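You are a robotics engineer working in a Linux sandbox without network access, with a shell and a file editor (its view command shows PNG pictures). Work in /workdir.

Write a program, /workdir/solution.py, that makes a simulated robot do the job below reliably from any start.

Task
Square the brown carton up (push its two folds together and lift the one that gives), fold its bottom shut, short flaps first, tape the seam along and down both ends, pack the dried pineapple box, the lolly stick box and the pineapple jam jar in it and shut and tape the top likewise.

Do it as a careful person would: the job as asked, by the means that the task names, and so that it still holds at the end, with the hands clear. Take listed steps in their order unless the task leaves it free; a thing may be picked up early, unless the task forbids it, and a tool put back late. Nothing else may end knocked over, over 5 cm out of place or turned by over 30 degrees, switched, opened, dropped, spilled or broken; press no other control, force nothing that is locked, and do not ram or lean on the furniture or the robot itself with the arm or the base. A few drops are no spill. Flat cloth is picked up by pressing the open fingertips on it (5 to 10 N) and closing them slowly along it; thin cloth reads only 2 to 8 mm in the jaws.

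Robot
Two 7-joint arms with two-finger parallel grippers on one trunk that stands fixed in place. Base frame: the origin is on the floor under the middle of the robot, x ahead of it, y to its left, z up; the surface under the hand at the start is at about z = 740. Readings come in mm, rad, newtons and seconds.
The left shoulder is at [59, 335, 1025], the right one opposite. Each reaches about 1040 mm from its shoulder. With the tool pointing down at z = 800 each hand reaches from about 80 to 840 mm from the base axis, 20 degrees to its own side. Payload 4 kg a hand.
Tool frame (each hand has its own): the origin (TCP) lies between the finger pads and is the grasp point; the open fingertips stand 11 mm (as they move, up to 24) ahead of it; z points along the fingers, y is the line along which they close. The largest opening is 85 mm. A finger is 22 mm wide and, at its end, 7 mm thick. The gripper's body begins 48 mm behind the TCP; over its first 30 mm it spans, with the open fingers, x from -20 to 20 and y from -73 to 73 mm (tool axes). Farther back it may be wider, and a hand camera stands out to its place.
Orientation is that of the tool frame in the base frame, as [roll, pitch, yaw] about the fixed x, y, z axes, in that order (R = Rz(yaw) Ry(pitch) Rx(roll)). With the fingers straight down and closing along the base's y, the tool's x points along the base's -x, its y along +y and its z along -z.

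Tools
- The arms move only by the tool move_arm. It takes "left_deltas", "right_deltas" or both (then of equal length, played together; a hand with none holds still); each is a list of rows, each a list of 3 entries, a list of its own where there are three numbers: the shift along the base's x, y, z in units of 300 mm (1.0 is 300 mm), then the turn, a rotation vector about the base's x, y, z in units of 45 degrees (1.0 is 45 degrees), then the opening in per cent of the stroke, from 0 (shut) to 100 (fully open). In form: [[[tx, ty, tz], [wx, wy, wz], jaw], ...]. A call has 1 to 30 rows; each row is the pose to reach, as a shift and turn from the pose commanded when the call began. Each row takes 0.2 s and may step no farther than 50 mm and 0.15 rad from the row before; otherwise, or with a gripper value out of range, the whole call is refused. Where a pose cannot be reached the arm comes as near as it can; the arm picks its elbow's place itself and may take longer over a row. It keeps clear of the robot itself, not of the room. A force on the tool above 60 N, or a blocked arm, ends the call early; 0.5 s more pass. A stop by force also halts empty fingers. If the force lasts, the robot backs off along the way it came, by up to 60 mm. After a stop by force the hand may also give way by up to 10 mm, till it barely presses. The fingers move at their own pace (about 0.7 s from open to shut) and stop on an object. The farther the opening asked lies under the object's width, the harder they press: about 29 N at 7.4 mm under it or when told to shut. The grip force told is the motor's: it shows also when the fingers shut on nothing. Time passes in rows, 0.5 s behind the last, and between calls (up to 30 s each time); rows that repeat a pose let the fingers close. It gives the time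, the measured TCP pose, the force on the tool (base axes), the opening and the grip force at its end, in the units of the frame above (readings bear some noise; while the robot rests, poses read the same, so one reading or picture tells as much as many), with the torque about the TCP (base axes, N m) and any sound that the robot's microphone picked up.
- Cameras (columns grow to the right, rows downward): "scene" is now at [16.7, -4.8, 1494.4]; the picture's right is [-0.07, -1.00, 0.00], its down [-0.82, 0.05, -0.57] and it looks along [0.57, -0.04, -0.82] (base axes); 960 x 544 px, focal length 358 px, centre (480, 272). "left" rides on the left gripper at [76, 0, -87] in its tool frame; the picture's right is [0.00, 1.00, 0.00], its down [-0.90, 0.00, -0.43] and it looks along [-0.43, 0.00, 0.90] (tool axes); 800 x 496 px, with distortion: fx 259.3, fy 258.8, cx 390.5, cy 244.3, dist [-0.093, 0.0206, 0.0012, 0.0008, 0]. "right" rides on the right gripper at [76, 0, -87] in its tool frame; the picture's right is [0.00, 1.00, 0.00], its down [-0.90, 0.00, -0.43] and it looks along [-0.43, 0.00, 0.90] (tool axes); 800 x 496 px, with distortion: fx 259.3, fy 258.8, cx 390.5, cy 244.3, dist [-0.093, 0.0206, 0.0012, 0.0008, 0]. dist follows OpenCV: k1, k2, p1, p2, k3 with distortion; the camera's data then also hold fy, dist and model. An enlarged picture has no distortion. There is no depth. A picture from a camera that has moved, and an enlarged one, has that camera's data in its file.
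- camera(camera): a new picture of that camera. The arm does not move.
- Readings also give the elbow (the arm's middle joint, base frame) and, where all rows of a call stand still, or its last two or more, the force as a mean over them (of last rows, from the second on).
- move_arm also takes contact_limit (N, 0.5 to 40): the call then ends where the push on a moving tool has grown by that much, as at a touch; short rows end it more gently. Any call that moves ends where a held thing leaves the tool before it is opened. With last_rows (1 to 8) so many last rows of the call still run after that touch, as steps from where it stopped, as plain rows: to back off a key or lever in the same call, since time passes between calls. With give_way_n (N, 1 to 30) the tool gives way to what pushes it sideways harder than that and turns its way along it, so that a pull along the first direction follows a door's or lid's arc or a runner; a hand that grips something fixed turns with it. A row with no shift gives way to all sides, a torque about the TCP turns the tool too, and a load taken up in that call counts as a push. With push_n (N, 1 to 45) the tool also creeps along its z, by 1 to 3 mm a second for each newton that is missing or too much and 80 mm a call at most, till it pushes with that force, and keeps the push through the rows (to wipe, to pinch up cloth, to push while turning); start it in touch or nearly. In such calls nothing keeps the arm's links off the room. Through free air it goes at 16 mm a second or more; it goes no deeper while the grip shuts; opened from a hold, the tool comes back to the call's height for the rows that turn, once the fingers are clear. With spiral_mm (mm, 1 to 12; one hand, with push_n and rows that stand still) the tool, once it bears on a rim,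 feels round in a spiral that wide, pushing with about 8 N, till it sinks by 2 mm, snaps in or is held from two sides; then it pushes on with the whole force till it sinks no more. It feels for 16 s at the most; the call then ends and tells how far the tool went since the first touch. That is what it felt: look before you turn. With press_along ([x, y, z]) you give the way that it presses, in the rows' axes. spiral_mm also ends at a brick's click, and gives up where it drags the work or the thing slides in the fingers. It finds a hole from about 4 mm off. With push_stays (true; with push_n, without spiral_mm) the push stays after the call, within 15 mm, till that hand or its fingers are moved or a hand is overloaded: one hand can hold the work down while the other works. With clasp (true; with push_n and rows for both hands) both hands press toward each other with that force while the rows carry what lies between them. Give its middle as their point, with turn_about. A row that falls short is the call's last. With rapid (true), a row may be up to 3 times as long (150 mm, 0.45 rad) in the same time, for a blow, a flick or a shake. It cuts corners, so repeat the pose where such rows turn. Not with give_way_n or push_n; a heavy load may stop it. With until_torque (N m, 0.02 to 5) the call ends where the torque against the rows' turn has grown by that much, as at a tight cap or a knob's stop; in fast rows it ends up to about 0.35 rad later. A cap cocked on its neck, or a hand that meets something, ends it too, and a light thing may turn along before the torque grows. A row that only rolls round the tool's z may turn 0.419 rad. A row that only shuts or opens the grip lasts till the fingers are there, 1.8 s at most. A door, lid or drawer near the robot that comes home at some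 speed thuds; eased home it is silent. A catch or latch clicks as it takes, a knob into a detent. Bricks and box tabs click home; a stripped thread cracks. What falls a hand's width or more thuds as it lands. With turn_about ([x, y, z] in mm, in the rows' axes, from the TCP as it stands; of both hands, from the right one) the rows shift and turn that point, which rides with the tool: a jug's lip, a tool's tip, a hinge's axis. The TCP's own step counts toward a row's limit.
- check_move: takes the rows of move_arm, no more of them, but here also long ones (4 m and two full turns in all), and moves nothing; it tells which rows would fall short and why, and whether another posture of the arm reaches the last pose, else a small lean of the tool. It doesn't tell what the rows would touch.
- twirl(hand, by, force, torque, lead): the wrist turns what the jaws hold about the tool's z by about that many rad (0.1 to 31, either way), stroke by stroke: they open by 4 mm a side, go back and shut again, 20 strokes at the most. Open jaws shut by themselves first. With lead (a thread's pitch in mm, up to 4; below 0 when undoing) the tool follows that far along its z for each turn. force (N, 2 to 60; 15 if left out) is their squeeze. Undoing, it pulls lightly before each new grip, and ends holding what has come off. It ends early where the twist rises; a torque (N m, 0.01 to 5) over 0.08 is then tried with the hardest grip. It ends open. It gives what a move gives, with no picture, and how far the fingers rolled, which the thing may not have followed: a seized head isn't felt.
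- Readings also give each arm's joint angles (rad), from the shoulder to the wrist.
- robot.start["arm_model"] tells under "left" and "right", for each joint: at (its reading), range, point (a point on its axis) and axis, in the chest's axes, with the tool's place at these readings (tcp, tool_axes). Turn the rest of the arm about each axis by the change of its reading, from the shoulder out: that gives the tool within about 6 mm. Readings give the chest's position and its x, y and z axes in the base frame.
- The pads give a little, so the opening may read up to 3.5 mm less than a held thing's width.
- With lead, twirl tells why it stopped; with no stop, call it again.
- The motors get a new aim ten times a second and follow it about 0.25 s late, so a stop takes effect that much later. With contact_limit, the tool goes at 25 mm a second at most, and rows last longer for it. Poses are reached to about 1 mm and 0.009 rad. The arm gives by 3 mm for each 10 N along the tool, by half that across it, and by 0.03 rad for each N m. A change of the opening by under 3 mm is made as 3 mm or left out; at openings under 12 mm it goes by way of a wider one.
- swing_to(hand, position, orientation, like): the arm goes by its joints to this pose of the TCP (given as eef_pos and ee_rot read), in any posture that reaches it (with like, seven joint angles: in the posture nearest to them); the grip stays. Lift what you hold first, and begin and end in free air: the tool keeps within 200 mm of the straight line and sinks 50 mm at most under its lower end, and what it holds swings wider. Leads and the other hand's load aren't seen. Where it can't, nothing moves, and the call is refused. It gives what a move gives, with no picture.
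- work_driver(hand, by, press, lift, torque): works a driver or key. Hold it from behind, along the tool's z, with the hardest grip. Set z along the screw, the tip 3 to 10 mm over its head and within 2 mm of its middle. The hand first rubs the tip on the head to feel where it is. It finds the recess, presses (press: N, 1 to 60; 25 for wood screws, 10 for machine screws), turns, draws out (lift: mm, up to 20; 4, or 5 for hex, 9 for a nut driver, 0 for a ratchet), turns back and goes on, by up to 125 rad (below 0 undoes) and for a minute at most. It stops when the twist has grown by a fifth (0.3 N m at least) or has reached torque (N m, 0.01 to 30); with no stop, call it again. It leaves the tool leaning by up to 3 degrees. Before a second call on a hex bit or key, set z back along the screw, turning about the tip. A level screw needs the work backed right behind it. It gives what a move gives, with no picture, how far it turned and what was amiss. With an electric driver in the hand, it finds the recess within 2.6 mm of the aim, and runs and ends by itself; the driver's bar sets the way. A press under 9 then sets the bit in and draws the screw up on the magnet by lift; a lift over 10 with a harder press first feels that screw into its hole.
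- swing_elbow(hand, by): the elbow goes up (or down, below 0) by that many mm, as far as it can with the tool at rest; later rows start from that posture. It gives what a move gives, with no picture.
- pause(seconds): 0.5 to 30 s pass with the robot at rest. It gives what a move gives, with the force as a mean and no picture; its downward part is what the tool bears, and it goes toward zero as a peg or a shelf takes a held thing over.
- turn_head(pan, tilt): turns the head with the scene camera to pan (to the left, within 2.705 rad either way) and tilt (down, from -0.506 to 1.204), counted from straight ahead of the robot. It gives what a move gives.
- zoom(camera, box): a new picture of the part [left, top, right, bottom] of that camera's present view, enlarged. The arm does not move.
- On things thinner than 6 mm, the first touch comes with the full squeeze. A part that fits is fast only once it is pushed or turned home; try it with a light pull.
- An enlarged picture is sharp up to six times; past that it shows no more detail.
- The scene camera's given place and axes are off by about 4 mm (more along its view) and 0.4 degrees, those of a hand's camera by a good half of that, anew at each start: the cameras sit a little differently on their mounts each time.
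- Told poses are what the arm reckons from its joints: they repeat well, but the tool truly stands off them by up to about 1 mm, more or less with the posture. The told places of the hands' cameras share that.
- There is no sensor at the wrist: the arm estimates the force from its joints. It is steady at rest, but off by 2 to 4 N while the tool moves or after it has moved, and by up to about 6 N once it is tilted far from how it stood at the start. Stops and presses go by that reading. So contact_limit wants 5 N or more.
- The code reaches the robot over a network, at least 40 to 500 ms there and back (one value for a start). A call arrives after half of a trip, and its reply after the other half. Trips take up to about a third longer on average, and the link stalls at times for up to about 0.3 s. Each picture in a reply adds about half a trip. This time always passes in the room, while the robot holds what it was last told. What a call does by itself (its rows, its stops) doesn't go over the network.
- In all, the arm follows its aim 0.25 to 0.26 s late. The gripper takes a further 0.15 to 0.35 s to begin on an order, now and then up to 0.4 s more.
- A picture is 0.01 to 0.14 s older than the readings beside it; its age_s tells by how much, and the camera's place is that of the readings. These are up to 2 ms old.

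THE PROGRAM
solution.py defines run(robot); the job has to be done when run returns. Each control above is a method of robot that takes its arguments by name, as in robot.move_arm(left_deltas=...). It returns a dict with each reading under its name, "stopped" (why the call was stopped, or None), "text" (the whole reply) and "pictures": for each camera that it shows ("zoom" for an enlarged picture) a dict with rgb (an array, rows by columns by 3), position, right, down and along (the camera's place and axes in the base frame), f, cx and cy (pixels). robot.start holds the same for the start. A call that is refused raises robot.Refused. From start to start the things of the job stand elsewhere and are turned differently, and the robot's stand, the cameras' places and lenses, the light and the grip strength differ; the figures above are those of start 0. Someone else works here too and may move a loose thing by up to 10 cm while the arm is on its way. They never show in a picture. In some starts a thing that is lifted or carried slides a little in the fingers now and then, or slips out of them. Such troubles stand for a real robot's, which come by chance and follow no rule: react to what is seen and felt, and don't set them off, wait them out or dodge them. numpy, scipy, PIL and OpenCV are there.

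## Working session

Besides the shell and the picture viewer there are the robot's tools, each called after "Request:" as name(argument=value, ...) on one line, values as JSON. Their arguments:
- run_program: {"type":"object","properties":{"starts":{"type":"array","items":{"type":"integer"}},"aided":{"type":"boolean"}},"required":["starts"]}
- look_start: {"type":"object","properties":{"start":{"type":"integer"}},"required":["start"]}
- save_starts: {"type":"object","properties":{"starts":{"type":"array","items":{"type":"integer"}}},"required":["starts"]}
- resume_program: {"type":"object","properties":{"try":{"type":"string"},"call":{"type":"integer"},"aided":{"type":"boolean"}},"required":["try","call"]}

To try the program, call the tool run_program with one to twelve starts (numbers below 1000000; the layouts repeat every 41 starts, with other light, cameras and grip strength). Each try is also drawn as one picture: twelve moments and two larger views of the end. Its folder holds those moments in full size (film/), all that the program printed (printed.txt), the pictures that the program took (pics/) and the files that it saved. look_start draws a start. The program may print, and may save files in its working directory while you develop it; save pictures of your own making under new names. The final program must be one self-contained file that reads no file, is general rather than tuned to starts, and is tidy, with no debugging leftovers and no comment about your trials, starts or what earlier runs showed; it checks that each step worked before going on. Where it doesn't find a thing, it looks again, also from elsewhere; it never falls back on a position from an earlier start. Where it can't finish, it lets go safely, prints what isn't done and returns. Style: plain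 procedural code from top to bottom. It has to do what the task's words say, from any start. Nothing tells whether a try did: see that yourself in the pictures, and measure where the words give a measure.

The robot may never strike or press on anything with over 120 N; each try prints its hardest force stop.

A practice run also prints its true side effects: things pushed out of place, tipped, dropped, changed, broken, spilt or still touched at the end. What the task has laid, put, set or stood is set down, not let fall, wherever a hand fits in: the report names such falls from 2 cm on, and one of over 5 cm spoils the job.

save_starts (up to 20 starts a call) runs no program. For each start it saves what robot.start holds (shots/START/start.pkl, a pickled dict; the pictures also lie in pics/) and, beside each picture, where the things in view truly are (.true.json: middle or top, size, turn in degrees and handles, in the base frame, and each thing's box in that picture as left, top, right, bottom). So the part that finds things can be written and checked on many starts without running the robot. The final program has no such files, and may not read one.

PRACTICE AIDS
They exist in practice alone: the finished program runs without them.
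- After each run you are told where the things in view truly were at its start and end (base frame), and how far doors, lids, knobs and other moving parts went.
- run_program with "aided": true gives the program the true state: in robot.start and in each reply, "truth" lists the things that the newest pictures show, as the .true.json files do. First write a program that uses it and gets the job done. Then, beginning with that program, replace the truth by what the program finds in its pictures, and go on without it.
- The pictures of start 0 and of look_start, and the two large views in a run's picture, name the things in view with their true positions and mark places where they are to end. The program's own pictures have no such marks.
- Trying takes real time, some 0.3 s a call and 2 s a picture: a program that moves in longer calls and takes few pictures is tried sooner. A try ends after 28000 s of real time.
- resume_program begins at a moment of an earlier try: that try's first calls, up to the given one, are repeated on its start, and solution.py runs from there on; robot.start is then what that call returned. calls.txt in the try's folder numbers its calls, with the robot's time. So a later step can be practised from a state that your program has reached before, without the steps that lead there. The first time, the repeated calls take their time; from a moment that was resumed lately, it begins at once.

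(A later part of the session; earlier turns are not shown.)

```bash
cd /workdir && cat src/a_base.py
```

```text
"""Square up a flat carton, tape its bottom, pack three goods in it and tape its top.

Lengths are in mm and angles in degrees, in the base frame. A pose is a tuple
(position, axes, opening). The carton's own axes are ex (along its length, to the
robot's right) and ey (across it, away from the robot).
"""
import math
import re

import cv2
import numpy as np
from scipy.optimize import minimize
from scipy.spatial.transform import Rotation

UP, AHEAD, RIGHT = np.array([[0., 0, 1], [1, 0, 0], [0, -1, 0]])
HANDS = {'left': -1, 'right': 1}
TABLE = 740.
FULL_SQUEEZE = 7.4  # so far under a thing's width the fingers press with all their force
REST_JOINTS = np.array([-.3, .2, 0, 1.45, 0, 1.49, 0])

# The carton: outer half sizes, the flaps' hinges from the middle of the walls, its card.
HALF_LONG, HALF_WIDE, HALF_HIGH = 113.5, 83.5, 50.
SHORT_HINGE, LONG_HINGE = (112., 44.), (82., 48.)
FLAP, CARD = 82., 3.5

# The tape gun, along its length (u), to its left (v) and up (w) as it lies on the table.
GUN_HEIGHT, GUN_GRIP, GUN_NOSE = 29., np.array([-104., -16, 18]), 150.
GUN_HANG = 113.  # the angle from the tool's x to the gun's length while taping
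ROLLER, ROLLER_RADIUS = np.array([142., -50, 0]), 12.

PINEAPPLE, LOLLY, JAR = 'dried pineapple box', 'lolly stick box', 'pineapple jam jar'
SIZES = {PINEAPPLE: (120, 52, 40), LOLLY: (125, 45, 30), JAR: (52, 52, 60)}

state = {}


class Hitch(Exception):
    """A step went wrong; it can be tried again after a new look."""


# ---------------------------------------------------------------- geometry

def sin(angle):
    return math.sin(math.radians(angle))


def cos(angle):
    return math.cos(math.radians(angle))


def unit(vector):
    return np.asarray(vector, float) / np.linalg.norm(vector)


def turn(axis, angle):
    return Rotation.from_rotvec(unit(axis) * math.radians(angle)).as_matrix()


def heading(yaw):
    return np.array([cos(yaw), sin(yaw), 0])


def yaw_of(vector):
    return math.degrees(math.atan2(vector[1], vector[0]))


def wrap(angle, period=360):
    return (angle + period / 2) % period - period / 2


def level(point, height):
    return np.array([point[0], point[1], height], float)


def frame(z, x):
    """Axes with the given z and with x as near to the given one as can be."""
    z = unit(z)
    x = unit(x - z * (x @ z))
    return np.column_stack([x, np.cross(z, x), z])


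def leaning(toward, angle):
    """The direction of the fingers of a hand that leans over toward a side."""
    return -toward * sin(angle) - UP * cos(angle)


def lead(opening):
    """How far the fingertips stand ahead of the TCP."""
    return math.sqrt(57 ** 2 - (opening / 2 - 5.8) ** 2) - 32.7


def tips_at(spot, z, x, opening, push):
    """The pose in which the fingertips, pushing along `push`, touch a spot."""
    axes = frame(z, x)
    side = np.clip(4 * push @ axes, -1, 1)
    corner = [11 * side[0], 0 if opening else 6.5 * side[1], lead(opening)]
    return spot - axes @ corner, axes, opening


def shifted(pose, shift):
    return (pose[0] + shift,) + tuple(pose[1:])


def opened(pose, opening):
    return pose[0], pose[1], opening


def carried(pose, old, new, rotation):
    """A pose that rides with a thing which turns about `old` and goes to `new`."""
    return new + rotation @ (pose[0] - old), rotation @ pose[1], pose[2]


# ---------------------------------------------------------------- motion

def reading(hand, name):
    return np.array(state['reply'][f'{hand}_{name}'], float)


def measured(hand):
    return reading(hand, 'eef_pos'), Rotation.from_euler('xyz', reading(hand, 'ee_rot')).as_matrix()


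def aim(hand):
    return state['aim'][hand]


def take_stock(hand):
    """Make the hand's measured pose its aim, as the robot does after a stop."""
    state['aim'][hand] = measured(hand) + (aim(hand)[2],)


def spread(ways, step, twist):
    """Cut the hands' ways into equally many rows of limited length and turn."""
    rows = {hand: [aim(hand)] for hand in ways}
    for k in range(max(map(len, ways.values()))):
        legs, count = {}, 1
        for hand, way in ways.items():
            start, end = rows[hand][-1], way[min(k, len(way) - 1)]
            shift, vector = end[0] - start[0], Rotation.from_matrix(end[1] @ start[1].T).as_rotvec()
            legs[hand] = start, shift, vector, end[2]
            count = max(count, math.ceil(np.linalg.norm(shift) / step),
                        math.ceil(math.degrees(np.linalg.norm(vector)) / twist))
        for hand, (start, shift, vector, opening) in legs.items():
            rows[hand] += [(start[0] + shift * t, Rotation.from_rotvec(vector * t).as_matrix() @ start[1], opening)
                           for t in np.arange(1, count + 1) / count]
    return {hand: rows[hand][1:] for hand in ways}


def move(left=None, right=None, step=40, twist=7.5, touch=None, holding=False):
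    """Lead the hands through a pose or a list of poses each.

    With `touch` (N) the move ends at a contact, and True is returned. With `holding`,
    the loss of the held thing is a hitch.
    """
    ways = {hand: way if isinstance(way, list) else [way]
            for hand, way in (('left', left), ('right', right)) if way is not None}
    rows = spread(ways, step, twist)
    while all(rows.values()):
        order = {'contact_limit': touch} if touch else {}
        for hand in rows:
            position, axes, _ = aim(hand)
            order[hand + '_deltas'] = [
                [((p - position) / 300).tolist(),
                 (Rotation.from_matrix(a @ axes.T).as_rotvec() * 4 / math.pi).tolist(), opening / .85]
                for p, a, opening in rows[hand][:30]]
        reply = state['reply'] = state['robot'].move_arm(**order)
        trouble = reply['stopped'] or ('out of reach' if 'out of reach' in reply['text'] else '')
        row = re.search(r'row (\d+)', reply['stopped'] or reply['text']) if trouble else None
        done = int(row.group(1)) if row else 30
        for hand in rows:
            state['aim'][hand] = rows[hand][:done][-1]
            rows[hand] = rows[hand][done:] or ([aim(hand)] if trouble else [])
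        if not trouble:
            continue
        for hand in HANDS:
            take_stock(hand)
        if 'as much as was asked' in trouble:
            return True
        if 'held thing' not in trouble or holding:
            raise Hitch(trouble.split(';')[0])
        rows = spread(rows, 45, 8)
    return False


def grip(hand, opening):
    """Set the fingers with the arm at rest, and tell how wide they end."""
    move(**{hand: opened(aim(hand), opening)})
    return float(reading(hand, 'opening'))


def wait(seconds):
    state['reply'] = state['robot'].pause(seconds=seconds)


def approach(step=40, holding=False, **poses):
    """Move through free air, and take out what offset earlier stops have left."""
    move(step=step, holding=holding, **poses)
    for hand in poses:
        goal = aim(hand)
        if np.linalg.norm(measured(hand)[0] - goal[0]) > 3.5:
            take_stock(hand)
            move(holding=holding, **{hand: goal})


def tool_pose(hand, joints):
    """Where the tool is at these joint angles, by the arm's model."""
    model = state['arm_model'][hand]
    position, axes = np.array(model['tcp'], float), np.array(model['tool_axes'], float).T
    for k in reversed(range(7)):
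        rotation = turn(model['axis'][k], math.degrees(joints[k] - model['at'][k]))
        position, axes = model['point'][k] + rotation @ (position - model['point'][k]), rotation @ axes
    chest = np.array(state['reply']['chest axes']).T
    return state['reply']['chest position'] + chest @ position, chest @ axes


def take_posture(hand, joints):
    """Bring the arm to a posture by its joints, in stages that keep the tool's way short."""
    start = reading(hand, 'joint angles')
    count = math.ceil(np.abs(joints - start).max() / .9)
    for t in np.arange(1, count + 1) / count:
        stage = start + (joints - start) * t
        position, axes = tool_pose(hand, stage)
        try:
            state['reply'] = state['robot'].swing_to(
                hand=hand, position=position.tolist(), like=stage.tolist(),
                orientation=Rotation.from_matrix(axes).as_euler('xyz').tolist())
        except state['robot'].Refused:
            continue
        take_stock(hand)
    if np.abs(joints - reading(hand, 'joint angles')).max() > 1:
        raise Hitch(f'the {hand} arm did not come to its posture')


def rest(*hands):
    """Take raised hands aside, out of the head's view of the table, fingers down."""
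    plain = {hand: tool_pose(hand, REST_JOINTS) + (aim(hand)[2],) for hand in hands
             if np.abs(reading(hand, 'joint angles') - REST_JOINTS)[4:].max() < 2}
    if plain:
        move(**plain)
    for hand in hands:
        if np.abs(reading(hand, 'joint angles') - REST_JOINTS).max() > .35:
            take_posture(hand, REST_JOINTS)
        take_stock(hand)
```

```bash
cd /workdir && cat src/c_job.py
```

```text
# ---------------------------------------------------------------- the tape gun

def gun_grip(centre, yaw, opening):
    """The pose in which the right hand takes the lying gun by its handle."""
    return centre + turn(UP, yaw) @ GUN_GRIP, frame(-UP, heading(yaw)), opening


def seize_gun():
    """Shut the right hand on the handle of the gun where it lies."""
    centre, yaw = find_gun()
    pose = gun_grip(centre, yaw, 60)
    approach(right=shifted(pose, UP * 70))
    if move(right=pose, step=8, touch=12) and aim('right')[0][2] > pose[0][2] + 5:
        raise Hitch('the fingers met the gun on their way down')
    if not 18 < grip('right', 0) < 28:
        raise Hitch("the gun's handle is not between the fingers")
    return centre, yaw


def slide_gun(centre, yaw):
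    """Slide the seized gun over the table, round the outside of the carton."""
    goal = gun_grip(centre, yaw, 0)
    goal = level(goal[0], aim('right')[0][2]), goal[1], 0
    outside = min(goal[0][1], aim('right')[0][1])
    way = [shifted(pose, RIGHT * (pose[0][1] - outside)) for pose in (aim('right'), goal)]
    move(right=way + [goal], step=15, twist=3, holding=True)


def leave_gun():
    grip('right', 60)
    move(right=shifted(aim('right'), UP * 200))


def clear_gun_away():
    """Slide the gun to its parking place if it lies where the carton is to be squared."""
    if spot_gun()[0][1] > state['park'][1] + 15:
        seize_gun()
        slide_gun(state['park'], 0)
        leave_gun()
        rest('right')


def put_gun_back():
    centre, yaw = state['gun home']
    for _ in range(3):
        now, now_yaw = spot_gun()
        if np.linalg.norm(now - centre) < 25 and abs(wrap(now_yaw - yaw)) < 12:
            return
        seize_gun()
        slide_gun(centre, yaw)
        leave_gun()
        rest('right')
    raise Hitch('the gun is not back in its place')


def lift_gun():
    """Take up the gun and let it swing nose down in an eased grip, the hand leaning back from it."""
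    seize_gun()
    slide_gun(state['park'], 0)
    start, axes, _ = aim('right')
    width, strength = reading('right', 'opening'), reading('right', 'grip_force')
    force, tilt = 13, 34
    eased = width - FULL_SQUEEZE * force / strength
    grip('right', eased)
    nose = level(state['park'] + AHEAD * GUN_NOSE, TABLE)
    arc = [(nose + turn(RIGHT, -a) @ (start - nose), axes, eased) for a in range(10, 61, 10)]
    high = level(arc[-1][0], 1060)
    move(right=arc + [(high, axes, eased)], step=15, holding=True)
    for _ in range(4):
        move(right=(high, turn(RIGHT, tilt) @ axes, eased), twist=3, holding=True)
        grip('right', 0)
        hang = measure_hang()
        if hang > GUN_HANG - 5:
            return
        if hang < 85:
            force -= 2
        tilt += min(GUN_HANG - hang, 12)
        eased = width - FULL_SQUEEZE * force / strength
        grip('right', eased)
    grip('right', 0)
    raise Hitch('the gun does not swing down in the fingers')


def gun_pose(spot, axes, point=ROLLER):
    """The right hand's pose that brings a point of the held gun to a spot."""
    offset, rotation = state['hang']
    return spot + axes @ (offset - point), axes @ rotation, 0


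def roller_at(spot, ex, slope):
    """The pose for taping along ex, with the gun standing at a slope to that direction."""
    u, w = -ex * cos(slope) - UP * sin(slope), np.cross(UP, ex)
    return gun_pose(spot, np.column_stack([u, np.cross(w, u), w]))


def lay_gun():
    """Set the gun's nose on its parking place and lower the handle."""
    nose = np.array([GUN_NOSE, 0, -GUN_HEIGHT])
    spot = level(state['park'] + AHEAD * GUN_NOSE, TABLE)
    steep = gun_pose(spot, turn(RIGHT, -68), nose)
    move(right=[shifted(steep, UP * 130), shifted(steep, UP * 15)], step=25, twist=5, holding=True)
    tilt = math.degrees(math.asin(steep[1][0, 2]))
    arc = [(gun_pose(spot, turn(RIGHT, -a), nose)[0], frame(leaning(-AHEAD, tilt * max(a - 8, 0) / 60), AHEAD), 0)
           for a in (60, 50, 40, 30, 20, 8)]
    move(right=arc, step=12, twist=3)
    move(right=(level(arc[-1][0], TABLE + GUN_HEIGHT + 2), arc[-1][1], 0), step=2, touch=7)
    leave_gun()


# ---------------------------------------------------------------- squaring and turning the carton

def align_flat():
    """Drag the flat carton with two fingertips until it lies straight before the robot."""
    goal = level(state['station'] + RIGHT * 47 + AHEAD * 10, TABLE)
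    for _ in range(4):
        centre, yaw = find_flat()
        if np.linalg.norm(centre - goal) < 15 and abs(yaw + 90) < 5:
            return centre, yaw
        ex = heading(yaw)
        poses = {hand: tips_at(centre + ex * side * 120 + UP * 4.5, -UP, np.cross(UP, ex), 0, -UP)
                 for hand, side in HANDS.items()}
        approach(**{hand: [shifted(pose, UP * 150), shifted(pose, UP * 25)] for hand, pose in poses.items()})
        move(step=5, **poses)
        turns = np.linspace(0, -90 - yaw, 5)
        move(step=10, twist=2, **{hand: [carried(pose, centre, goal, turn(UP, a)) for a in turns]
                                  for hand, pose in poses.items()})
        move(step=25, **{hand: shifted(aim(hand), UP * 150) for hand in HANDS})
        rest(*HANDS)
    raise Hitch('the flat carton does not stay where it is dragged')


def fold_poses(fold, ex, angle, squeeze=None):
    """Both hands' poses while the carton opens to an angle, from flat with its left fold at `fold`.

    The left finger pushes the fold that stays on the table. The right hand's outer finger
    pushes the other fold and lifts it; at the end its inner finger presses on the top.
    """
    if squeeze is None:
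        squeeze = np.interp(angle, [12, 20, 30, 40, 50, 60, 90], [16, 12, 6, 3, 2, 1, 1])
    fold = fold + ex * 115 * (1 - max(cos(angle), 0))
    lean = np.interp(angle, [68, 90], [0, 40])
    height = 1.2 + 22 * sin(lean)
    face = (height * cos(angle) - CARD) / sin(angle) if angle > 60 else -CARD * sin(angle)
    left = tips_at(fold + ex * (face + squeeze) + UP * height, leaning(-ex, lean), -ex, 0, ex)

    opening = np.interp(angle, [45, 80], [85, 45])
    lean = np.interp(angle, [12, 40, 68, 80, 110, 135], [9, 14, 28, 33, 33, 16])
    depth = np.interp(angle, [12, 40, 80, 100, 110], [1.5, 8, 15, 17, 21.5])
    wall, normal = ex * cos(angle) + UP * sin(angle), ex * sin(angle) - UP * cos(angle)
    corner = fold + ex * 220 + UP * CARD + wall * 160
    half = (ex * cos(lean) - UP * sin(lean)) * opening / 2
    if angle < 20:
        spot = corner - UP * depth - ex * squeeze - half
    elif angle < 70:
        bulge = CARD * sin(angle) - (depth - CARD * cos(angle)) * sin(lean) / cos(lean)
        spot = corner - UP * depth + ex * (bulge - squeeze) - half
    elif angle <= 110:
        spot = corner + normal * CARD - wall * depth - ex * squeeze - half
    else:
        spot = corner + UP * 3 - ex * 30 + half
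    return left, tips_at(spot, leaning(ex, lean), -np.cross(UP, ex), opening, UP * 0)


def square_up():
    """Push the two folds together, lift the one that gives, and bend it past square."""
    centre, yaw = align_flat()
    calibrate(centre, yaw)
    ex = heading(yaw)
    fold = centre - ex * 190

    def open_through(angles, step):
        poses = [fold_poses(fold, ex, angle) for angle in angles]
        move([pair[0] for pair in poses], [pair[1] for pair in poses], step)

    left, right = fold_poses(fold, ex, 2, squeeze=-9)
    half_way = shifted((right[0], frame(-UP, ex), 85), UP * 220)
    approach(left=[shifted(left, UP * 220), shifted(left, UP * 100), shifted(left, UP * 15)],
             right=[half_way, shifted(right, UP * 100), shifted(right, UP * 15)])
    if move(left, right, step=4, touch=12):
        raise Hitch('a finger came down on the carton')
    open_through([2, 4, 8, 12], 3)
    open_through([16, 20, 25, 30, 35, 40], 6)
    open_through([50, 60, 68, 72, 76, 80, 85, 90, 95, 100, 105, 110], 9)
    left = shifted(aim('left'), -ex * 20 + UP * 10)
    away = shifted(left, UP * 90 - left[1][:, 2] * 130)
    move(left=[left, away, shifted(away, UP * 100)], step=25)
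    bends = [fold_poses(fold, ex, angle)[1] for angle in np.linspace(110, 131, 6)]
    move(right=bends, step=10)
    wait(3)
    free = fold_poses(fold, ex, 105)[1]
    move(right=bends[::-1] + [free, shifted(free, UP * 20 + ex * 15), shifted(free, UP * 50 + ex * 40)], step=10)
    move(right=[shifted(free, UP * 150 + ex * 80), (free[0] + UP * 190 + ex * 120, frame(-UP, ex), 60)])
    rest(*HANDS)
    state['carton'] = dict(centre=level(fold + ex * 225, TABLE + HALF_WIDE), yaw=yaw, roll=0, shut=0)


def clasp_poses(centre, axis, reaches, inward, leans, cameras):
    """Both hands' open fingertips on two opposite walls; the cameras stand out to one side."""
    return {hand: tips_at(centre + axis * side * reach, inward * cos(lean) - axis * side * sin(lean),
                          axis * cameras, 60, -axis * side)
            for (hand, side), reach, lean in zip(HANDS.items(), reaches, leans)}


def height_at(roll, shut):
    """The height of the carton's middle when it is rolled about its length and touches the table."""
    ends = [HALF_HIGH if shut > end else LONG_HINGE[1] + FLAP - 1 for end in (0, 1)]
    return TABLE + HALF_WIDE * abs(cos(roll)) + max(ends[1] * sin(roll), -ends[0] * sin(roll))


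def tip_over(roll):
    """Clasp the carton by its short walls and give it a quarter turn about its length, to `roll`."""
    carton = find_carton()
    if carton['roll'] == roll:
        return
    centre, ex, skew = carton['centre'], heading(carton['yaw']), carton['skew']
    hold = centre - np.cross(UP, ex) * (18 if roll == 270 else 0)
    goal = state['station'] + RIGHT * (30 if roll == 180 else 0)

    def clasp(*reach):
        return clasp_poses(hold, ex, HALF_LONG + np.array(reach), turn(ex, 46) @ -UP, (32, 52), -1)

    near = clasp(18, 22 + skew * .7)
    approach(**{hand: [shifted(pose, UP * 130), shifted(pose, UP * 50)] for hand, pose in near.items()})
    if move(step=10, touch=12, **near):
        raise Hitch('a hand came down on the carton')
    move(step=8, **clasp(-3, skew * .6))
    poses = clasp(-6, -6)
    move(step=4, **poses)
    way = []
    for share, clear in [(0, 12)] + [(t, 14) for t in np.linspace(.1, 1, 10)] + [(1, -1)]:
        height = height_at(roll - 90 + 90 * share, carton['shut']) + clear
        way.append((level(centre + (goal - centre) * share, height),
                    turn(UP, (-90 - carton['yaw']) * share) @ turn(ex, -90 * share)))
    move(step=12, twist=4, **{hand: [carried(pose, centre, *stage) for stage in way] for hand, pose in poses.items()})
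    carton.update(centre=way[-1][0] + UP, yaw=-90, roll=roll)
    move(step=8, **{hand: shifted(aim(hand), RIGHT * side * 22 + UP * 5) for hand, side in HANDS.items()})
    move(**{hand: shifted(aim(hand), RIGHT * side * 30 + UP * 140) for hand, side in HANDS.items()})
    rest(*HANDS)
    if find_carton()['roll'] != roll:
        raise Hitch('the carton did not turn over')


def swivel(yaw):
    """Clasp the carton from the left and right, and turn it on the table to this yaw at the station."""
    carton = find_carton()
    centre = carton['centre']
    bearing = -90 + wrap(carton['yaw'] + 90, 90)
    lengthwise = abs(wrap(carton['yaw'] - bearing, 180)) < 45
    reach, angle = HALF_LONG if lengthwise else HALF_WIDE, (yaw - carton['yaw'] + 45) % 180 - 45

    def clasp(gap):
        return clasp_poses(centre + UP * 12, heading(bearing), [reach + gap] * 2, -UP, (22, 22), 1)

    approach(**{hand: [shifted(pose, UP * 170), shifted(pose, UP * 60)] for hand, pose in clasp(25).items()})
    if move(step=10, touch=12, **clasp(18)):
        raise Hitch('a hand came down on the carton')
    move(step=5, **clasp(-6))
    goal = level(state['station'], centre[2])
    way = [(centre + (goal - centre) * t, turn(UP, angle * t)) for t in np.linspace(0, 1, 10)]
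    move(step=12, twist=4, **{hand: [carried(pose, centre, *stage) for stage in way]
                              for hand, pose in clasp(-6).items()})
    carton.update(centre=goal, yaw=carton['yaw'] + angle)
    move(step=10, **{hand: carried(pose, centre, *way[-1]) for hand, pose in clasp(18).items()})
    move(**{hand: shifted(aim(hand), UP * 120) for hand in HANDS})
    rest(*HANDS)


def straight_carton():
    """Look at the carton, and bring it back to the station if it has come to stand elsewhere."""
    for _ in range(3):
        carton = find_carton()
        carton['yaw'] = -90 + wrap(carton['yaw'] + 90, 180)
        if np.linalg.norm((carton['centre'] - state['station'])[:2]) < 25 and abs(carton['yaw'] + 90) < 8:
            ex = heading(carton['yaw'])
            return carton['centre'], ex, np.cross(UP, ex)
        swivel(-90)
    raise Hitch('the carton does not stay at its station')


# ---------------------------------------------------------------- shutting and taping

def on_flap(centre, out, hinge, angle, reach, gap=0):
    """A spot on the outer face of a flap that is folded in by an angle, and the way into that face."""
    along, normal = UP * cos(angle) - out * sin(angle), out * cos(angle) + UP * sin(angle)
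    return centre + out * hinge[0] + UP * hinge[1] + along * reach + normal * (CARD / 2 + gap), -normal


def shut_flaps():
    """Fold the short flaps in and hold them, then fold the near and the far long flap over them."""
    centre, ex, ey = straight_carton()

    def short_face(side, angle, gap=0):
        spot, push = on_flap(centre - ey * 6, ex * side, SHORT_HINGE, angle, np.interp(angle, [0, 90], [60, 44]), gap)
        return tips_at(spot, leaning(ex * side, 42 if side < 0 else 30), ex * side, 0, push)

    def both_shorts(angle, gap=0):
        spot, _ = on_flap(centre + ey * 53, ex, SHORT_HINGE, angle, np.interp(angle, [0, 90], [58, 69.5]), gap)
        return tips_at(spot - ex * 42.5, -UP, ey, 85, -UP)

    def long_edge(side, angle, sink):
        spot, _ = on_flap(centre + ex * side * 60, ey * side, LONG_HINGE, angle, FLAP, -CARD / 2 * cos(angle))
        return tips_at(spot - UP * sink, leaning(ex * side, 38), ey, 0, -UP)

    def edge_press(side, last):
        return [long_edge(side, a, np.interp(a, [40, 60], [7, 5])) for a in (0, 5, 10, 20, 30, 40, 50, 60, 70, 80, last)]

    def near_face(angle, gap=0):
        spot, push = on_flap(centre - ex * 60, -ey, LONG_HINGE, angle, 60, gap)
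        return tips_at(spot, -UP + (ex + ey) * .4, ey, 0, push)

    approach(step=30, **{hand: [shifted(short_face(side, 0, 25), UP * 110), short_face(side, 0, 15)]
                         for hand, side in HANDS.items()})
    move(step=8, **{hand: [short_face(side, a) for a in np.linspace(0, 96, 9)] for hand, side in HANDS.items()})
    move(right=[short_face(1, a, 4) for a in (75, 55, 35)] + [shifted(short_face(1, 35, 4), UP * 70)], step=15)
    move(right=[shifted(both_shorts(30, 6), UP * 70), both_shorts(30, 6)], step=15)
    move(right=[both_shorts(a) for a in range(40, 91, 10)] + [both_shorts(90, -6)], step=8)

    move(left=[shifted(short_face(-1, 90), UP * 40 - ex * 30), shifted(short_face(-1, 90), UP * 130 - ex * 70),
               shifted(long_edge(-1, 0, -60), -ex * 20), long_edge(-1, 0, -12)], step=30)
    move(left=edge_press(-1, 86), step=6)
    move(left=[long_edge(-1, 80, -10), long_edge(-1, 55, -15), long_edge(-1, 35, -20), near_face(30, 15)], step=15)
    move(left=[near_face(a) for a in range(40, 91, 10)] + [near_face(90, -7)], step=8)

    move(right=[shifted(aim('right'), UP * 135), long_edge(1, 0, -50), long_edge(1, 0, -12)], step=30)
    move(right=edge_press(1, 90), step=6)
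    wait(10)
    move([near_face(a, 5) for a in (80, 60, 40)] + [shifted(near_face(40, 5), UP * 120)],
         [long_edge(1, a, -8) for a in (85, 65, 45)] + [long_edge(1, 45, -120)], step=15)
    rest(*HANDS)


def press_on(pose, direction, travel, depth):
    """Feel along a direction from a pose until the roller touches, and press; gives the shift made.

    A stop slackens both arms, so the left hand's hold is renewed.
    """
    before, hold = reading('right', 'wrist_force'), aim('left')
    goal = shifted(pose, direction * travel)
    while move(right=goal, step=1.5, touch=5, holding=True):
        found = (measured('right')[0] - pose[0]) @ direction
        move(hold, shifted(pose, direction * (found + depth)), step=4, holding=True)
        if (before - reading('right', 'wrist_force')) @ direction > 3.5:
            return direction * (found + depth)
    raise Hitch('the roller found no card')


def tape_half():
    """Tape from left of the middle along the seam and down the right wall, the left hand holding."""
    lift_gun()
    centre, ex, ey = straight_carton()
    top = centre + UP * HALF_HIGH
    hold = tips_at(top - ex * 85, leaning(-ex, 60), -ex, 85, -UP)
    approach(left=[shifted(hold, UP * 150), shifted(hold, UP * 70)])
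    move(left=shifted(hold, -UP * 16), step=8)

    def roller(along, height, slope):
        return roller_at(top + ex * along + UP * height, ex, slope)

    move(right=[roller(280, 45, 80), roller(20, 40, 78)], step=25, twist=5, holding=True)
    measure_hang()
    move(right=roller(-25, 24, 78), step=15, holding=True)
    down = press_on(roller(-25, 24, 78), -UP, 26, 4)
    move(right=[shifted(roller(a, 24, slope), down) for a, slope in ((20, 80), (60, 82), (114, 82))],
         step=6, holding=True)
    move(right=[roller(124, 22, 82), roller(140, 18, 55), roller(142, 5, 28), roller(142, -9, 2)],
         step=18, twist=4, holding=True)
    inward = press_on(roller(142, -9, 2), -ex, 32, 3.5)
    move(right=shifted(roller(142, -56, 2), inward), step=4, holding=True)
    move(right=[roller(150, -54, 4), roller(215, -30, 40), roller(280, 45, 80)], step=18, twist=4, holding=True)
    move(left=shifted(hold, UP * 150), step=20)
    rest('left')
    lay_gun()
    see_tail()
    rest('right')


# ---------------------------------------------------------------- packing

def pack(name):
    """Take one of the goods from where it is and set it down in the carton.

    The boxes go lengthwise in the left end, one on the other, and the jar in the right end.
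    """
    straight_carton()
    centre, yaw = find_good(name)
    _, width, height = SIZES[name]
    if name == JAR:
        lean, offset, along, floor = 20, 0, 60, 0
        yaw = 90
    else:
        lean, offset, along, floor = -10, 35, -40, 0 if name == PINEAPPLE else SIZES[PINEAPPLE][2]
        yaw = -45 + wrap(yaw + 45, 180)
    camera = heading(yaw)
    depth = 34 if name == JAR else 22
    pose = tips_at(centre + camera * offset + UP * (height / 2 - depth), leaning(camera, lean), camera, width, UP * 0)
    pose = opened(pose, width + 16)
    approach(left=[shifted(pose, UP * 190), shifted(pose, UP * 60)])
    if move(left=pose, step=8, touch=10) and aim('left')[0][2] > pose[0][2] + 6:
        raise Hitch(f'the fingers met the {name} on their way down')
    if abs(grip('left', width - 4) - width) > 4:
        raise Hitch(f'the {name} is not between the fingers')
    pose = aim('left')
    clear = TABLE + 2 * HALF_HIGH + FLAP + 18 + height / 2
    move(left=carried(pose, centre, level(centre, clear), np.eye(3)), step=20, holding=True)
    middle, ex, _ = straight_carton()
    rotation = turn(UP, wrap(yaw_of(-ex if name == JAR else ex) - yaw))
    spot = level(middle + ex * along, TABLE + 2 * CARD + 1 + floor + height / 2)
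    approach(left=carried(pose, centre, level(spot, clear), rotation), step=25, holding=True)
    met = move(left=carried(pose, centre, spot + UP * 20, rotation), step=5, touch=8, holding=True)
    if met:
        raise Hitch(f'the {name} does not go in')
    move(left=carried(pose, centre, spot - UP * 8, rotation), step=1.5, touch=6, holding=True)
    grip('left', width + 10)
    move(left=shifted(aim('left'), UP * 190), step=20)
    rest('left')


def survey():
    """Clear the view, and choose the places for the carton and the gun from where the tray is."""
    rest(*HANDS)
    state['reply'] = state['robot'].turn_head(pan=-.2, tilt=1.)
    side = np.clip(find_tray_edge() - 188, -256, -200)
    state['station'] = np.array([430, side, TABLE])
    state['gun home'] = spot_gun()
    state['park'] = np.array([450, min(side - 400, state['gun home'][0][1]), TABLE + GUN_HEIGHT])


def shut_end():
    shut_flaps()
    state['carton']['shut'] += 1


def spin():
    swivel(0)
    if state['carton']['shut'] == 2:
        state['station'][1] = max(state['station'][1], state['gun home'][0][1] + 235)
    swivel(90)


SEAL = [(shut_end,), (tape_half,), (spin,), (tape_half,)]
STEPS = ([(survey,), (clear_gun_away,), (square_up,), (tip_over, 90)] + SEAL + [(tip_over, 180), (tip_over, 270)]
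         + [(pack, PINEAPPLE), (pack, LOLLY), (pack, JAR)] + SEAL + [(put_gun_back,)])


def begin(robot):
    state.update(robot=robot, reply=robot.start, arm_model=robot.start['arm_model'], rips=0)
    state['aim'] = {hand: measured(hand) + (min(85., float(reading(hand, 'opening'))),) for hand in HANDS}


def run(robot):
    begin(robot)
    for step, *arguments in STEPS:
        step(*arguments)
```

```bash
cd /workdir && cat dev/aid.py dev/tap.py dev/build.py dev/vis.py dev/q.sh dev/lg.sh dev/mont.py
```

```text
# ================= truth in place of vision (development only)
def shot(c): return state['robot'].camera(camera=c)['pictures'][c]
def zoom_on(P, half, c='scene'):
    p = state.get('view') or shot('scene'); state['view'] = {k: v for k, v in p.items() if k != 'rgb'}; d = np.asarray(P, float) - p['position']; z = d @ np.array(p['along'])
    u, v, h = p['cx'] + p['f'] * (d @ np.array(p['right'])) / z, p['cy'] + p['f'] * (d @ np.array(p['down'])) / z, p['f'] * half / z
    state['robot'].zoom(camera=c, box=[int(max(u - h, 0)), int(max(v - h * .567, 0)), int(min(u + h, 960)), int(min(v + h * .567, 544))])
def look_from_above(hand, spot, height=300, yaw=0):
    axes = turn(UP, yaw) @ frame(-UP, AHEAD); view = axes @ [-.43, 0, .903]
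    approach(**{hand: (spot - view * height / .903 - axes @ [76, 0, -87], axes, aim(hand)[2])}); shot(hand)
def find_tray_edge():
    shot('scene'); t = DEV['T']['teal goods tray']
    return t['centre'][1] - 90 * abs(sin(t['yaw'])) - 130 * abs(cos(t['yaw']))
def spot_gun():
    if 'park' in state: zoom_on(DEV['T']['red tape gun']['centre'], 400)
    g = DEV['T']['red tape gun']; return level(g['centre'], TABLE + GUN_HEIGHT), g['yaw']
def find_gun():
    c, y = spot_gun(); look_from_above('right', c - AHEAD * 40, 330)
    g = DEV['T']['red tape gun']; note('gun', g, 'red tape gun' in DEV['fresh']); return level(g['centre'], TABLE + GUN_HEIGHT), g['yaw']
def measure_hang():
    shot('right'); g = DEV['T']['red tape gun']; p, R = measured('right'); c = np.array(g['centre']); v = -R[:, 1]
    d = unit(c - np.array(g['handles'][0])); w = unit(np.cross(d, v)); u = turn(w, -10.) @ d; G = np.column_stack([u, np.cross(w, u), w])
    state['hang'] = G.T @ (p - c), G.T @ R; b = math.degrees(math.atan2(u @ R[:, 2], u @ R[:, 0]))
    note('hang', round(b, 1), state['hang'][0], round(math.degrees(math.asin(u @ v)), 1), 'red tape gun' in DEV['fresh'], state['reply']['right_grip_force']); return b
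def find_flat():
    zoom_on(state['station'] + RIGHT * 30, 520); c = DEV['T']['brown carton']; return level(c['centre'] + 80 * heading(c['yaw']), TABLE), c['yaw']
def find_carton():
    k = state['carton']; zoom_on(level(k['centre'], 850), 420); c, yaw, phi, a = true_box()
    k.update(centre=c, yaw=k['yaw'] + wrap(yaw - k['yaw'], 180), skew=160 * cos(phi) if k['roll'] == 0 else 0); return k
def find_good(name):
    zoom_on(DEV['T'][name]['centre'], 300); look_from_above('left', np.array(DEV['T'][name]['centre']), 280); t = DEV['T'][name]; return np.array(t['centre']), t['yaw']

def calibrate(centre, yaw):
    axes = frame(-UP, AHEAD); view = axes @ [-.43, 0, .903]
    approach(**{h: (centre + RIGHT * side * 125 + AHEAD * 0 - view * 330 - axes @ [76, 0, -87] - AHEAD * 70, axes, 85) for h, side in HANDS.items()}); shot('left'); shot('right')
def see_tail():
    shot('right')


# ================= development shim (never in the final program)
import pickle, json, sys, traceback
np.set_printoptions(precision=1, suppress=True, linewidth=250)
DEV = dict(T={}, n=0, log=open('log.txt', 'w'), fresh=[])
def say(*a): print(*a); print(*a, file=DEV['log'])
def note(*a): print(*a, file=DEV['log']); DEV['log'].flush()
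def true_box():
    T = DEV['T']; f = T['brown carton']; F = np.array(f['centre'], float); b = T.get('brown carton back wall')
    ex = heading(f['yaw']); phi = 180 - b['now']; a = np.array(b['axis']); B = np.array(b['centre'], float)
    return (F + B) / 2, f['yaw'], phi, a
def status():
    T = DEV['T']; o = []
    if 'brown carton back wall' in T:
        c, yaw, phi, a = true_box(); o.append(f"C{c} y{yaw:.0f} t{T['brown carton']['tilt']} p{phi:.0f}")
    for n, t in sorted(T.items()):
        if 'flap' in n and abs(t['now']) > 2.5: o.append(''.join(x[0] for x in n.split()[2:4]) + f"{t['now']:.0f}")
    return ' '.join(o)
class Tap:
    def __init__(s, r): s.r = r; s.start = r.start; s.Refused = r.Refused; s.keep(r.start)
    def keep(s, r):
        DEV['T'].update({t['name']: t for t in r.get('truth', [])}); DEV['fresh'] = [t['name'] for t in r.get('truth', [])]
    def __getattr__(s, name):
        def call(**k):
            where = [f'{f.name}:{f.lineno}' for f in traceback.extract_stack()[:-1] if f.filename.endswith('solution.py') and f.name not in ('move', 'run', 'approach', 'grip', 'photo')][-2:]
            DEV['n'] += 1
            try: r = getattr(s.r, name)(**k)
            except s.Refused as e: note(DEV['n'], name, *where, 'REFUSED', e); raise
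            s.keep(r)
            if name in ('camera', 'zoom'):
                json.dump(dict(truth=r.get('truth'), all=DEV['T'], where=where, carton={k: np.array(v).tolist() for k, v in state.get('carton', {}).items()}, reply={k: v for k, v in state['reply'].items() if k not in ('pictures', 'truth', 'text', 'arm_model')}), open(f"t{DEV['n']:03d}.json", 'w'))
                note(DEV['n'], name, k.get('camera'), *where); return r
            extra = [l[:170] for l in r['text'].split('\n') if not l.startswith(('clock', 'left_', 'right_', 'chest', 'head', 'left joints', 'right joints', 'stops so'))]
            hs = [h for h in HANDS if h + '_deltas' in k or k.get('hand') == h]
            note(DEV['n'], f"t{r['clock']:.0f}", name[:5], where[-1], status(), *[f"|{h[0]} {np.round(r[h + '_eef_pos']).astype(int)} F{np.round(r[h + '_wrist_force']).astype(int)} o{r[h + '_opening']:.1f}/{r[h + '_grip_force']:.0f} q{np.array(r[h + '_joint angles'])}".replace('  ', ' ').replace('[ ', '[') for h in hs], *extra)
            return r
        return call
def dev_begin(robot):
    tap = Tap(robot)
    if SAVED:
        saved = pickle.loads(bytes.fromhex(SAVED)); DEV['T'] = {**saved.pop('T'), **DEV['T']}; DEV['n'] = saved.pop('n'); state.update(saved); state['robot'] = tap
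    else: begin(tap)
def dev_save(k):
    pickle.dump({**{a: b for a, b in state.items() if a != 'robot'}, 'reply': {a: b for a, b in state['reply'].items() if a != 'pictures'}, 'T': DEV['T'], 'n': DEV['n']}, open(f'state{k}.pkl', 'wb'))
def run(robot):
    dev_begin(robot)
    for k, (step, *arguments) in list(enumerate(STEPS))[FIRST:LAST + 1]:
        dev_save(k); note(f"== {k} {step.__name__} {arguments or ''} call {DEV['n']} t{state['reply']['clock']:.0f}", status())
        try: step(*arguments)
        except Hitch as e: say('HITCH', k, step.__name__, DEV['n'], str(e)[:120], status()); state['robot'].camera(camera='scene'); return
    dev_save(k + 1); say('== end', DEV['n'], state['reply']['clock'], status())
"build.py MODE FIRST LAST [TRY]: MODE aid = truth, see = vision + log, final"
import os,sys,glob,pickle,py_compile
mode=sys.argv[1]; R=lambda p:open('/workdir/'+p).read()
s=R('src/a_base.py')+(R('src/b_see.py') if mode!='aid' else '')+R('src/c_job.py')
if mode!='final':
    first,last=int(sys.argv[2]),int(sys.argv[3]); saved=''
    if len(sys.argv)>4:
        t=sys.argv[4].split('_')+['*']; d=glob.glob(f'/workdir/runs/{int(t[0]):03d}_start{t[1]}')[0]; b=open(f'{d}/state{first}.pkl','rb').read(); saved=b.hex(); print('resume',d.split('/')[-1],'call',pickle.loads(b)['n'])
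    s+=R('dev/tap.py')+(R('dev/aid.py') if mode=='aid' else R('dev/cmp.py'))+f'\nFIRST,LAST={first},{last}\nSAVED="{saved}"\n'
if os.environ.get('X'): s+=R(os.environ['X'])
open('/workdir/solution.py','w').write(s); py_compile.compile('/workdir/solution.py',doraise=True)
import numpy as np, json, cv2
from PIL import Image
def load(path):
    p=json.load(open(path[:-4]+'.json')); p={k:(np.array(v,float) if isinstance(v,list) else v) for k,v in p.items()}
    p['rgb']=np.array(Image.open(path).convert('RGB')); return p
def project(p,P):
    P=np.asarray(P,float)-p['position']
    z=P@p['along']; z=np.where(z>1,z,np.nan); x=P@p['right']/z; y=P@p['down']/z
    if 'dist' in p:
        k1,k2,p1,p2,k3=p['dist']; r=x*x+y*y; g=1+r*(k1+r*(k2+r*k3))
        x,y=x*g+2*p1*x*y+p2*(r+2*x*x), y*g+p1*(r+2*y*y)+2*p2*x*y
    return np.stack([p['cx']+p['f']*x,p['cy']+p.get('fy',p['f'])*y],-1)
def ray(p,uv):
    uv=np.asarray(uv,float); xd=(uv[...,0]-p['cx'])/p['f']; yd=(uv[...,1]-p['cy'])/p.get('fy',p['f']); x,y=xd,yd
    if 'dist' in p:
        k1,k2,p1,p2,k3=p['dist']
        for _ in range(30):
            r=x*x+y*y; g=1+r*(k1+r*(k2+r*k3))
            x,y=(xd-2*p1*x*y-p2*(r+2*x*x))/g,(yd-p1*(r+2*y*y)-2*p2*x*y)/g
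    return x[...,None]*p['right']+y[...,None]*p['down']+p['along']
def hit(p,uv,z):
    d=ray(p,uv); return p['position']+d*((z-p['position'][2])/d[...,2])[...,None]
def ortho(p,o,ex,ey,xr,yr,s):
    xs=np.arange(xr[0],xr[1],s); ys=np.arange(yr[0],yr[1],s)
    P=np.asarray(o,float)+xs[None,:,None]*np.asarray(ex,float)+ys[:,None,None]*np.asarray(ey,float)
    uv=np.nan_to_num(project(p,P),nan=-9).astype(np.float32)
    return cv2.remap(p['rgb'],uv[...,0],uv[...,1],cv2.INTER_CUBIC)
def grid(im,xr,yr,s,d=20):
    im=im.copy()
    for x in range(int(np.ceil(xr[0]/d)*d),int(xr[1]),d):
        c=int(round((x-xr[0])/s)); im[::3,c]=(0,255,255); cv2.putText(im,str(x),(c+2,10),0,0.35,(255,255,0))
    for y in range(int(np.ceil(yr[0]/d)*d),int(yr[1]),d):
        c=int(round((y-yr[0])/s)); im[c,::3]=(0,255,255); cv2.putText(im,str(y),(2,c-2),0,0.35,(255,255,0))
    return im
#!/bin/bash
# compact log
/workdir/dev/lg.sh $1 $2 $3 | sed -E 's/ t90 p(88|89|90|91|92)//; s/ lb90 rb90//; s/move_ //; s/o22.1//; s/stopped in row/stop/; s/\((right|left) hand\): the force on the tool changed by as much.*/touch/' | grep -v "zoom\|camera\|rest:\|take_post\|^gun" | grep -E "${4:-.}" | cut -c1-${W:-170}
#!/bin/bash
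# lg.sh TRY[_START] FROM TO [q]
t=${1%%_*}; s=${1#*_}; [ "$s" = "$1" ] && s='*'
f=$(ls -d /workdir/runs/$(printf %03d $((10#$t)))_start$s | head -1)/log.txt
awk -v a=$2 -v b=$3 '($1+0>=a && $1+0<=b){p=1} ($1+0>b){p=0} p' $f | { if [ "$4" = q ]; then cat; else sed -E 's/ q\[[^]]*\]//g'; fi; } | sed -E 's/\[ +/[/g; s/  +/ /g; s/\. / /g' | cut -c1-${W:-230}
import sys
from PIL import Image, ImageDraw
def mont(files,out,cols=2,w=800):
    ims=[Image.open(f).convert('RGB') for f in files]
    ims=[i.resize((w,int(i.height*w/i.width)),Image.LANCZOS) for i in ims]
    h=max(i.height for i in ims); rows=(len(ims)+cols-1)//cols
    M=Image.new('RGB',(w*cols,h*rows))
    for k,(i,f) in enumerate(zip(ims,files)):
        M.paste(i,((k%cols)*w,(k//cols)*h)); ImageDraw.Draw(M).text(((k%cols)*w+3,(k//cols)*h+3),f.split('/')[-1],fill=(255,255,0))
    M.save(out)
if __name__=='__main__':
    mont(sys.argv[3:],'/tmp/m.png',int(sys.argv[1]),int(sys.argv[2]))
```

```bash
cd /workdir && ls runs/051_start2 | head -30; ls runs/051_start2/pics | wc -l; ls runs/051_start2/pics | tr '\n' ' '; ls runs/051_start2/film
```

```text
calls.txt
film
film.png
log.txt
pics
printed.txt
solution.py
state0.pkl
state1.pkl
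state10.pkl
state11.pkl
state12.pkl
state13.pkl
state14.pkl
state15.pkl
state16.pkl
state17.pkl
state18.pkl
state2.pkl
state3.pkl
state4.pkl
state5.pkl
state6.pkl
state7.pkl
state8.pkl
state9.pkl
t008.json
t009.json
t010.json
t011.json
130
000_left.json 000_left.png 000_right.json 000_right.png 000_scene.json 000_scene.png 011_scene.json 011_scene.png 012_scene.json 012_scene.png 013_zoom.json 013_zoom.png 014_zoom.json 014_zoom.png 022_zoom.json 022_zoom.png 025_left.json 025_left.png 026_right.json 026_right.png 048_zoom.json 048_zoom.png 067_zoom.json 067_zoom.png 068_zoom.json 068_zoom.png 093_zoom.json 093_zoom.png 095_right.json 095_right.png 106_right.json 106_right.png 110_right.json 110_right.png 111_zoom.json 111_zoom.png 116_right.json 116_right.png 137_right.json 137_right.png 139_zoom.json 139_zoom.png 150_zoom.json 150_zoom.png 162_zoom.json 162_zoom.png 164_right.json 164_right.png 174_right.json 174_right.png 175_zoom.json 175_zoom.png 179_right.json 179_right.png 198_right.json 198_right.png 201_zoom.json 201_zoom.png 218_zoom.json 218_zoom.png 219_zoom.json 219_zoom.png 231_zoom.json 231_zoom.png 232_zoom.json 232_zoom.png 233_zoom.json 233_zoom.png 236_left.json 236_left.png 241_zoom.json 241_zoom.png 250_zoom.json 250_zoom.png 251_zoom.json 251_zoom.png 253_left.json 253_left.png 258_zoom.json 258_zoom.png 266_zoom.json 266_zoom.png 267_zoom.json 267_zoom.png 269_left.json 269_left.png 274_zoom.json 274_zoom.png 285_zoom.json 285_zoom.png 306_zoom.json 306_zoom.png 308_right.json 308_right.png 318_right.json 318_right.png 322_right.json 322_right.png 323_zoom.json 323_zoom.png 327_right.json 327_right.png 347_right.json 347_right.png 350_zoom.json 350_zoom.png 360_zoom.json 360_zoom.png 371_zoom.json 371_zoom.png 373_right.json 373_right.png 382_right.json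 382_right.png 386_right.json 386_right.png 387_zoom.json 387_zoom.png 392_right.json 392_right.png 410_right.json 410_right.png 412_zoom.json 412_zoom.png 413_zoom.json 413_zoom.png 415_right.json 415_right.png 423_zoom.json 423_zoom.png 00_0s.png
01_30s.png
02_77s.png
03_122s.png
04_184s.png
05_263s.png
06_329s.png
07_468s.png
08_651s.png
09_816s.png
10_957s.png
11_1106s.png
```

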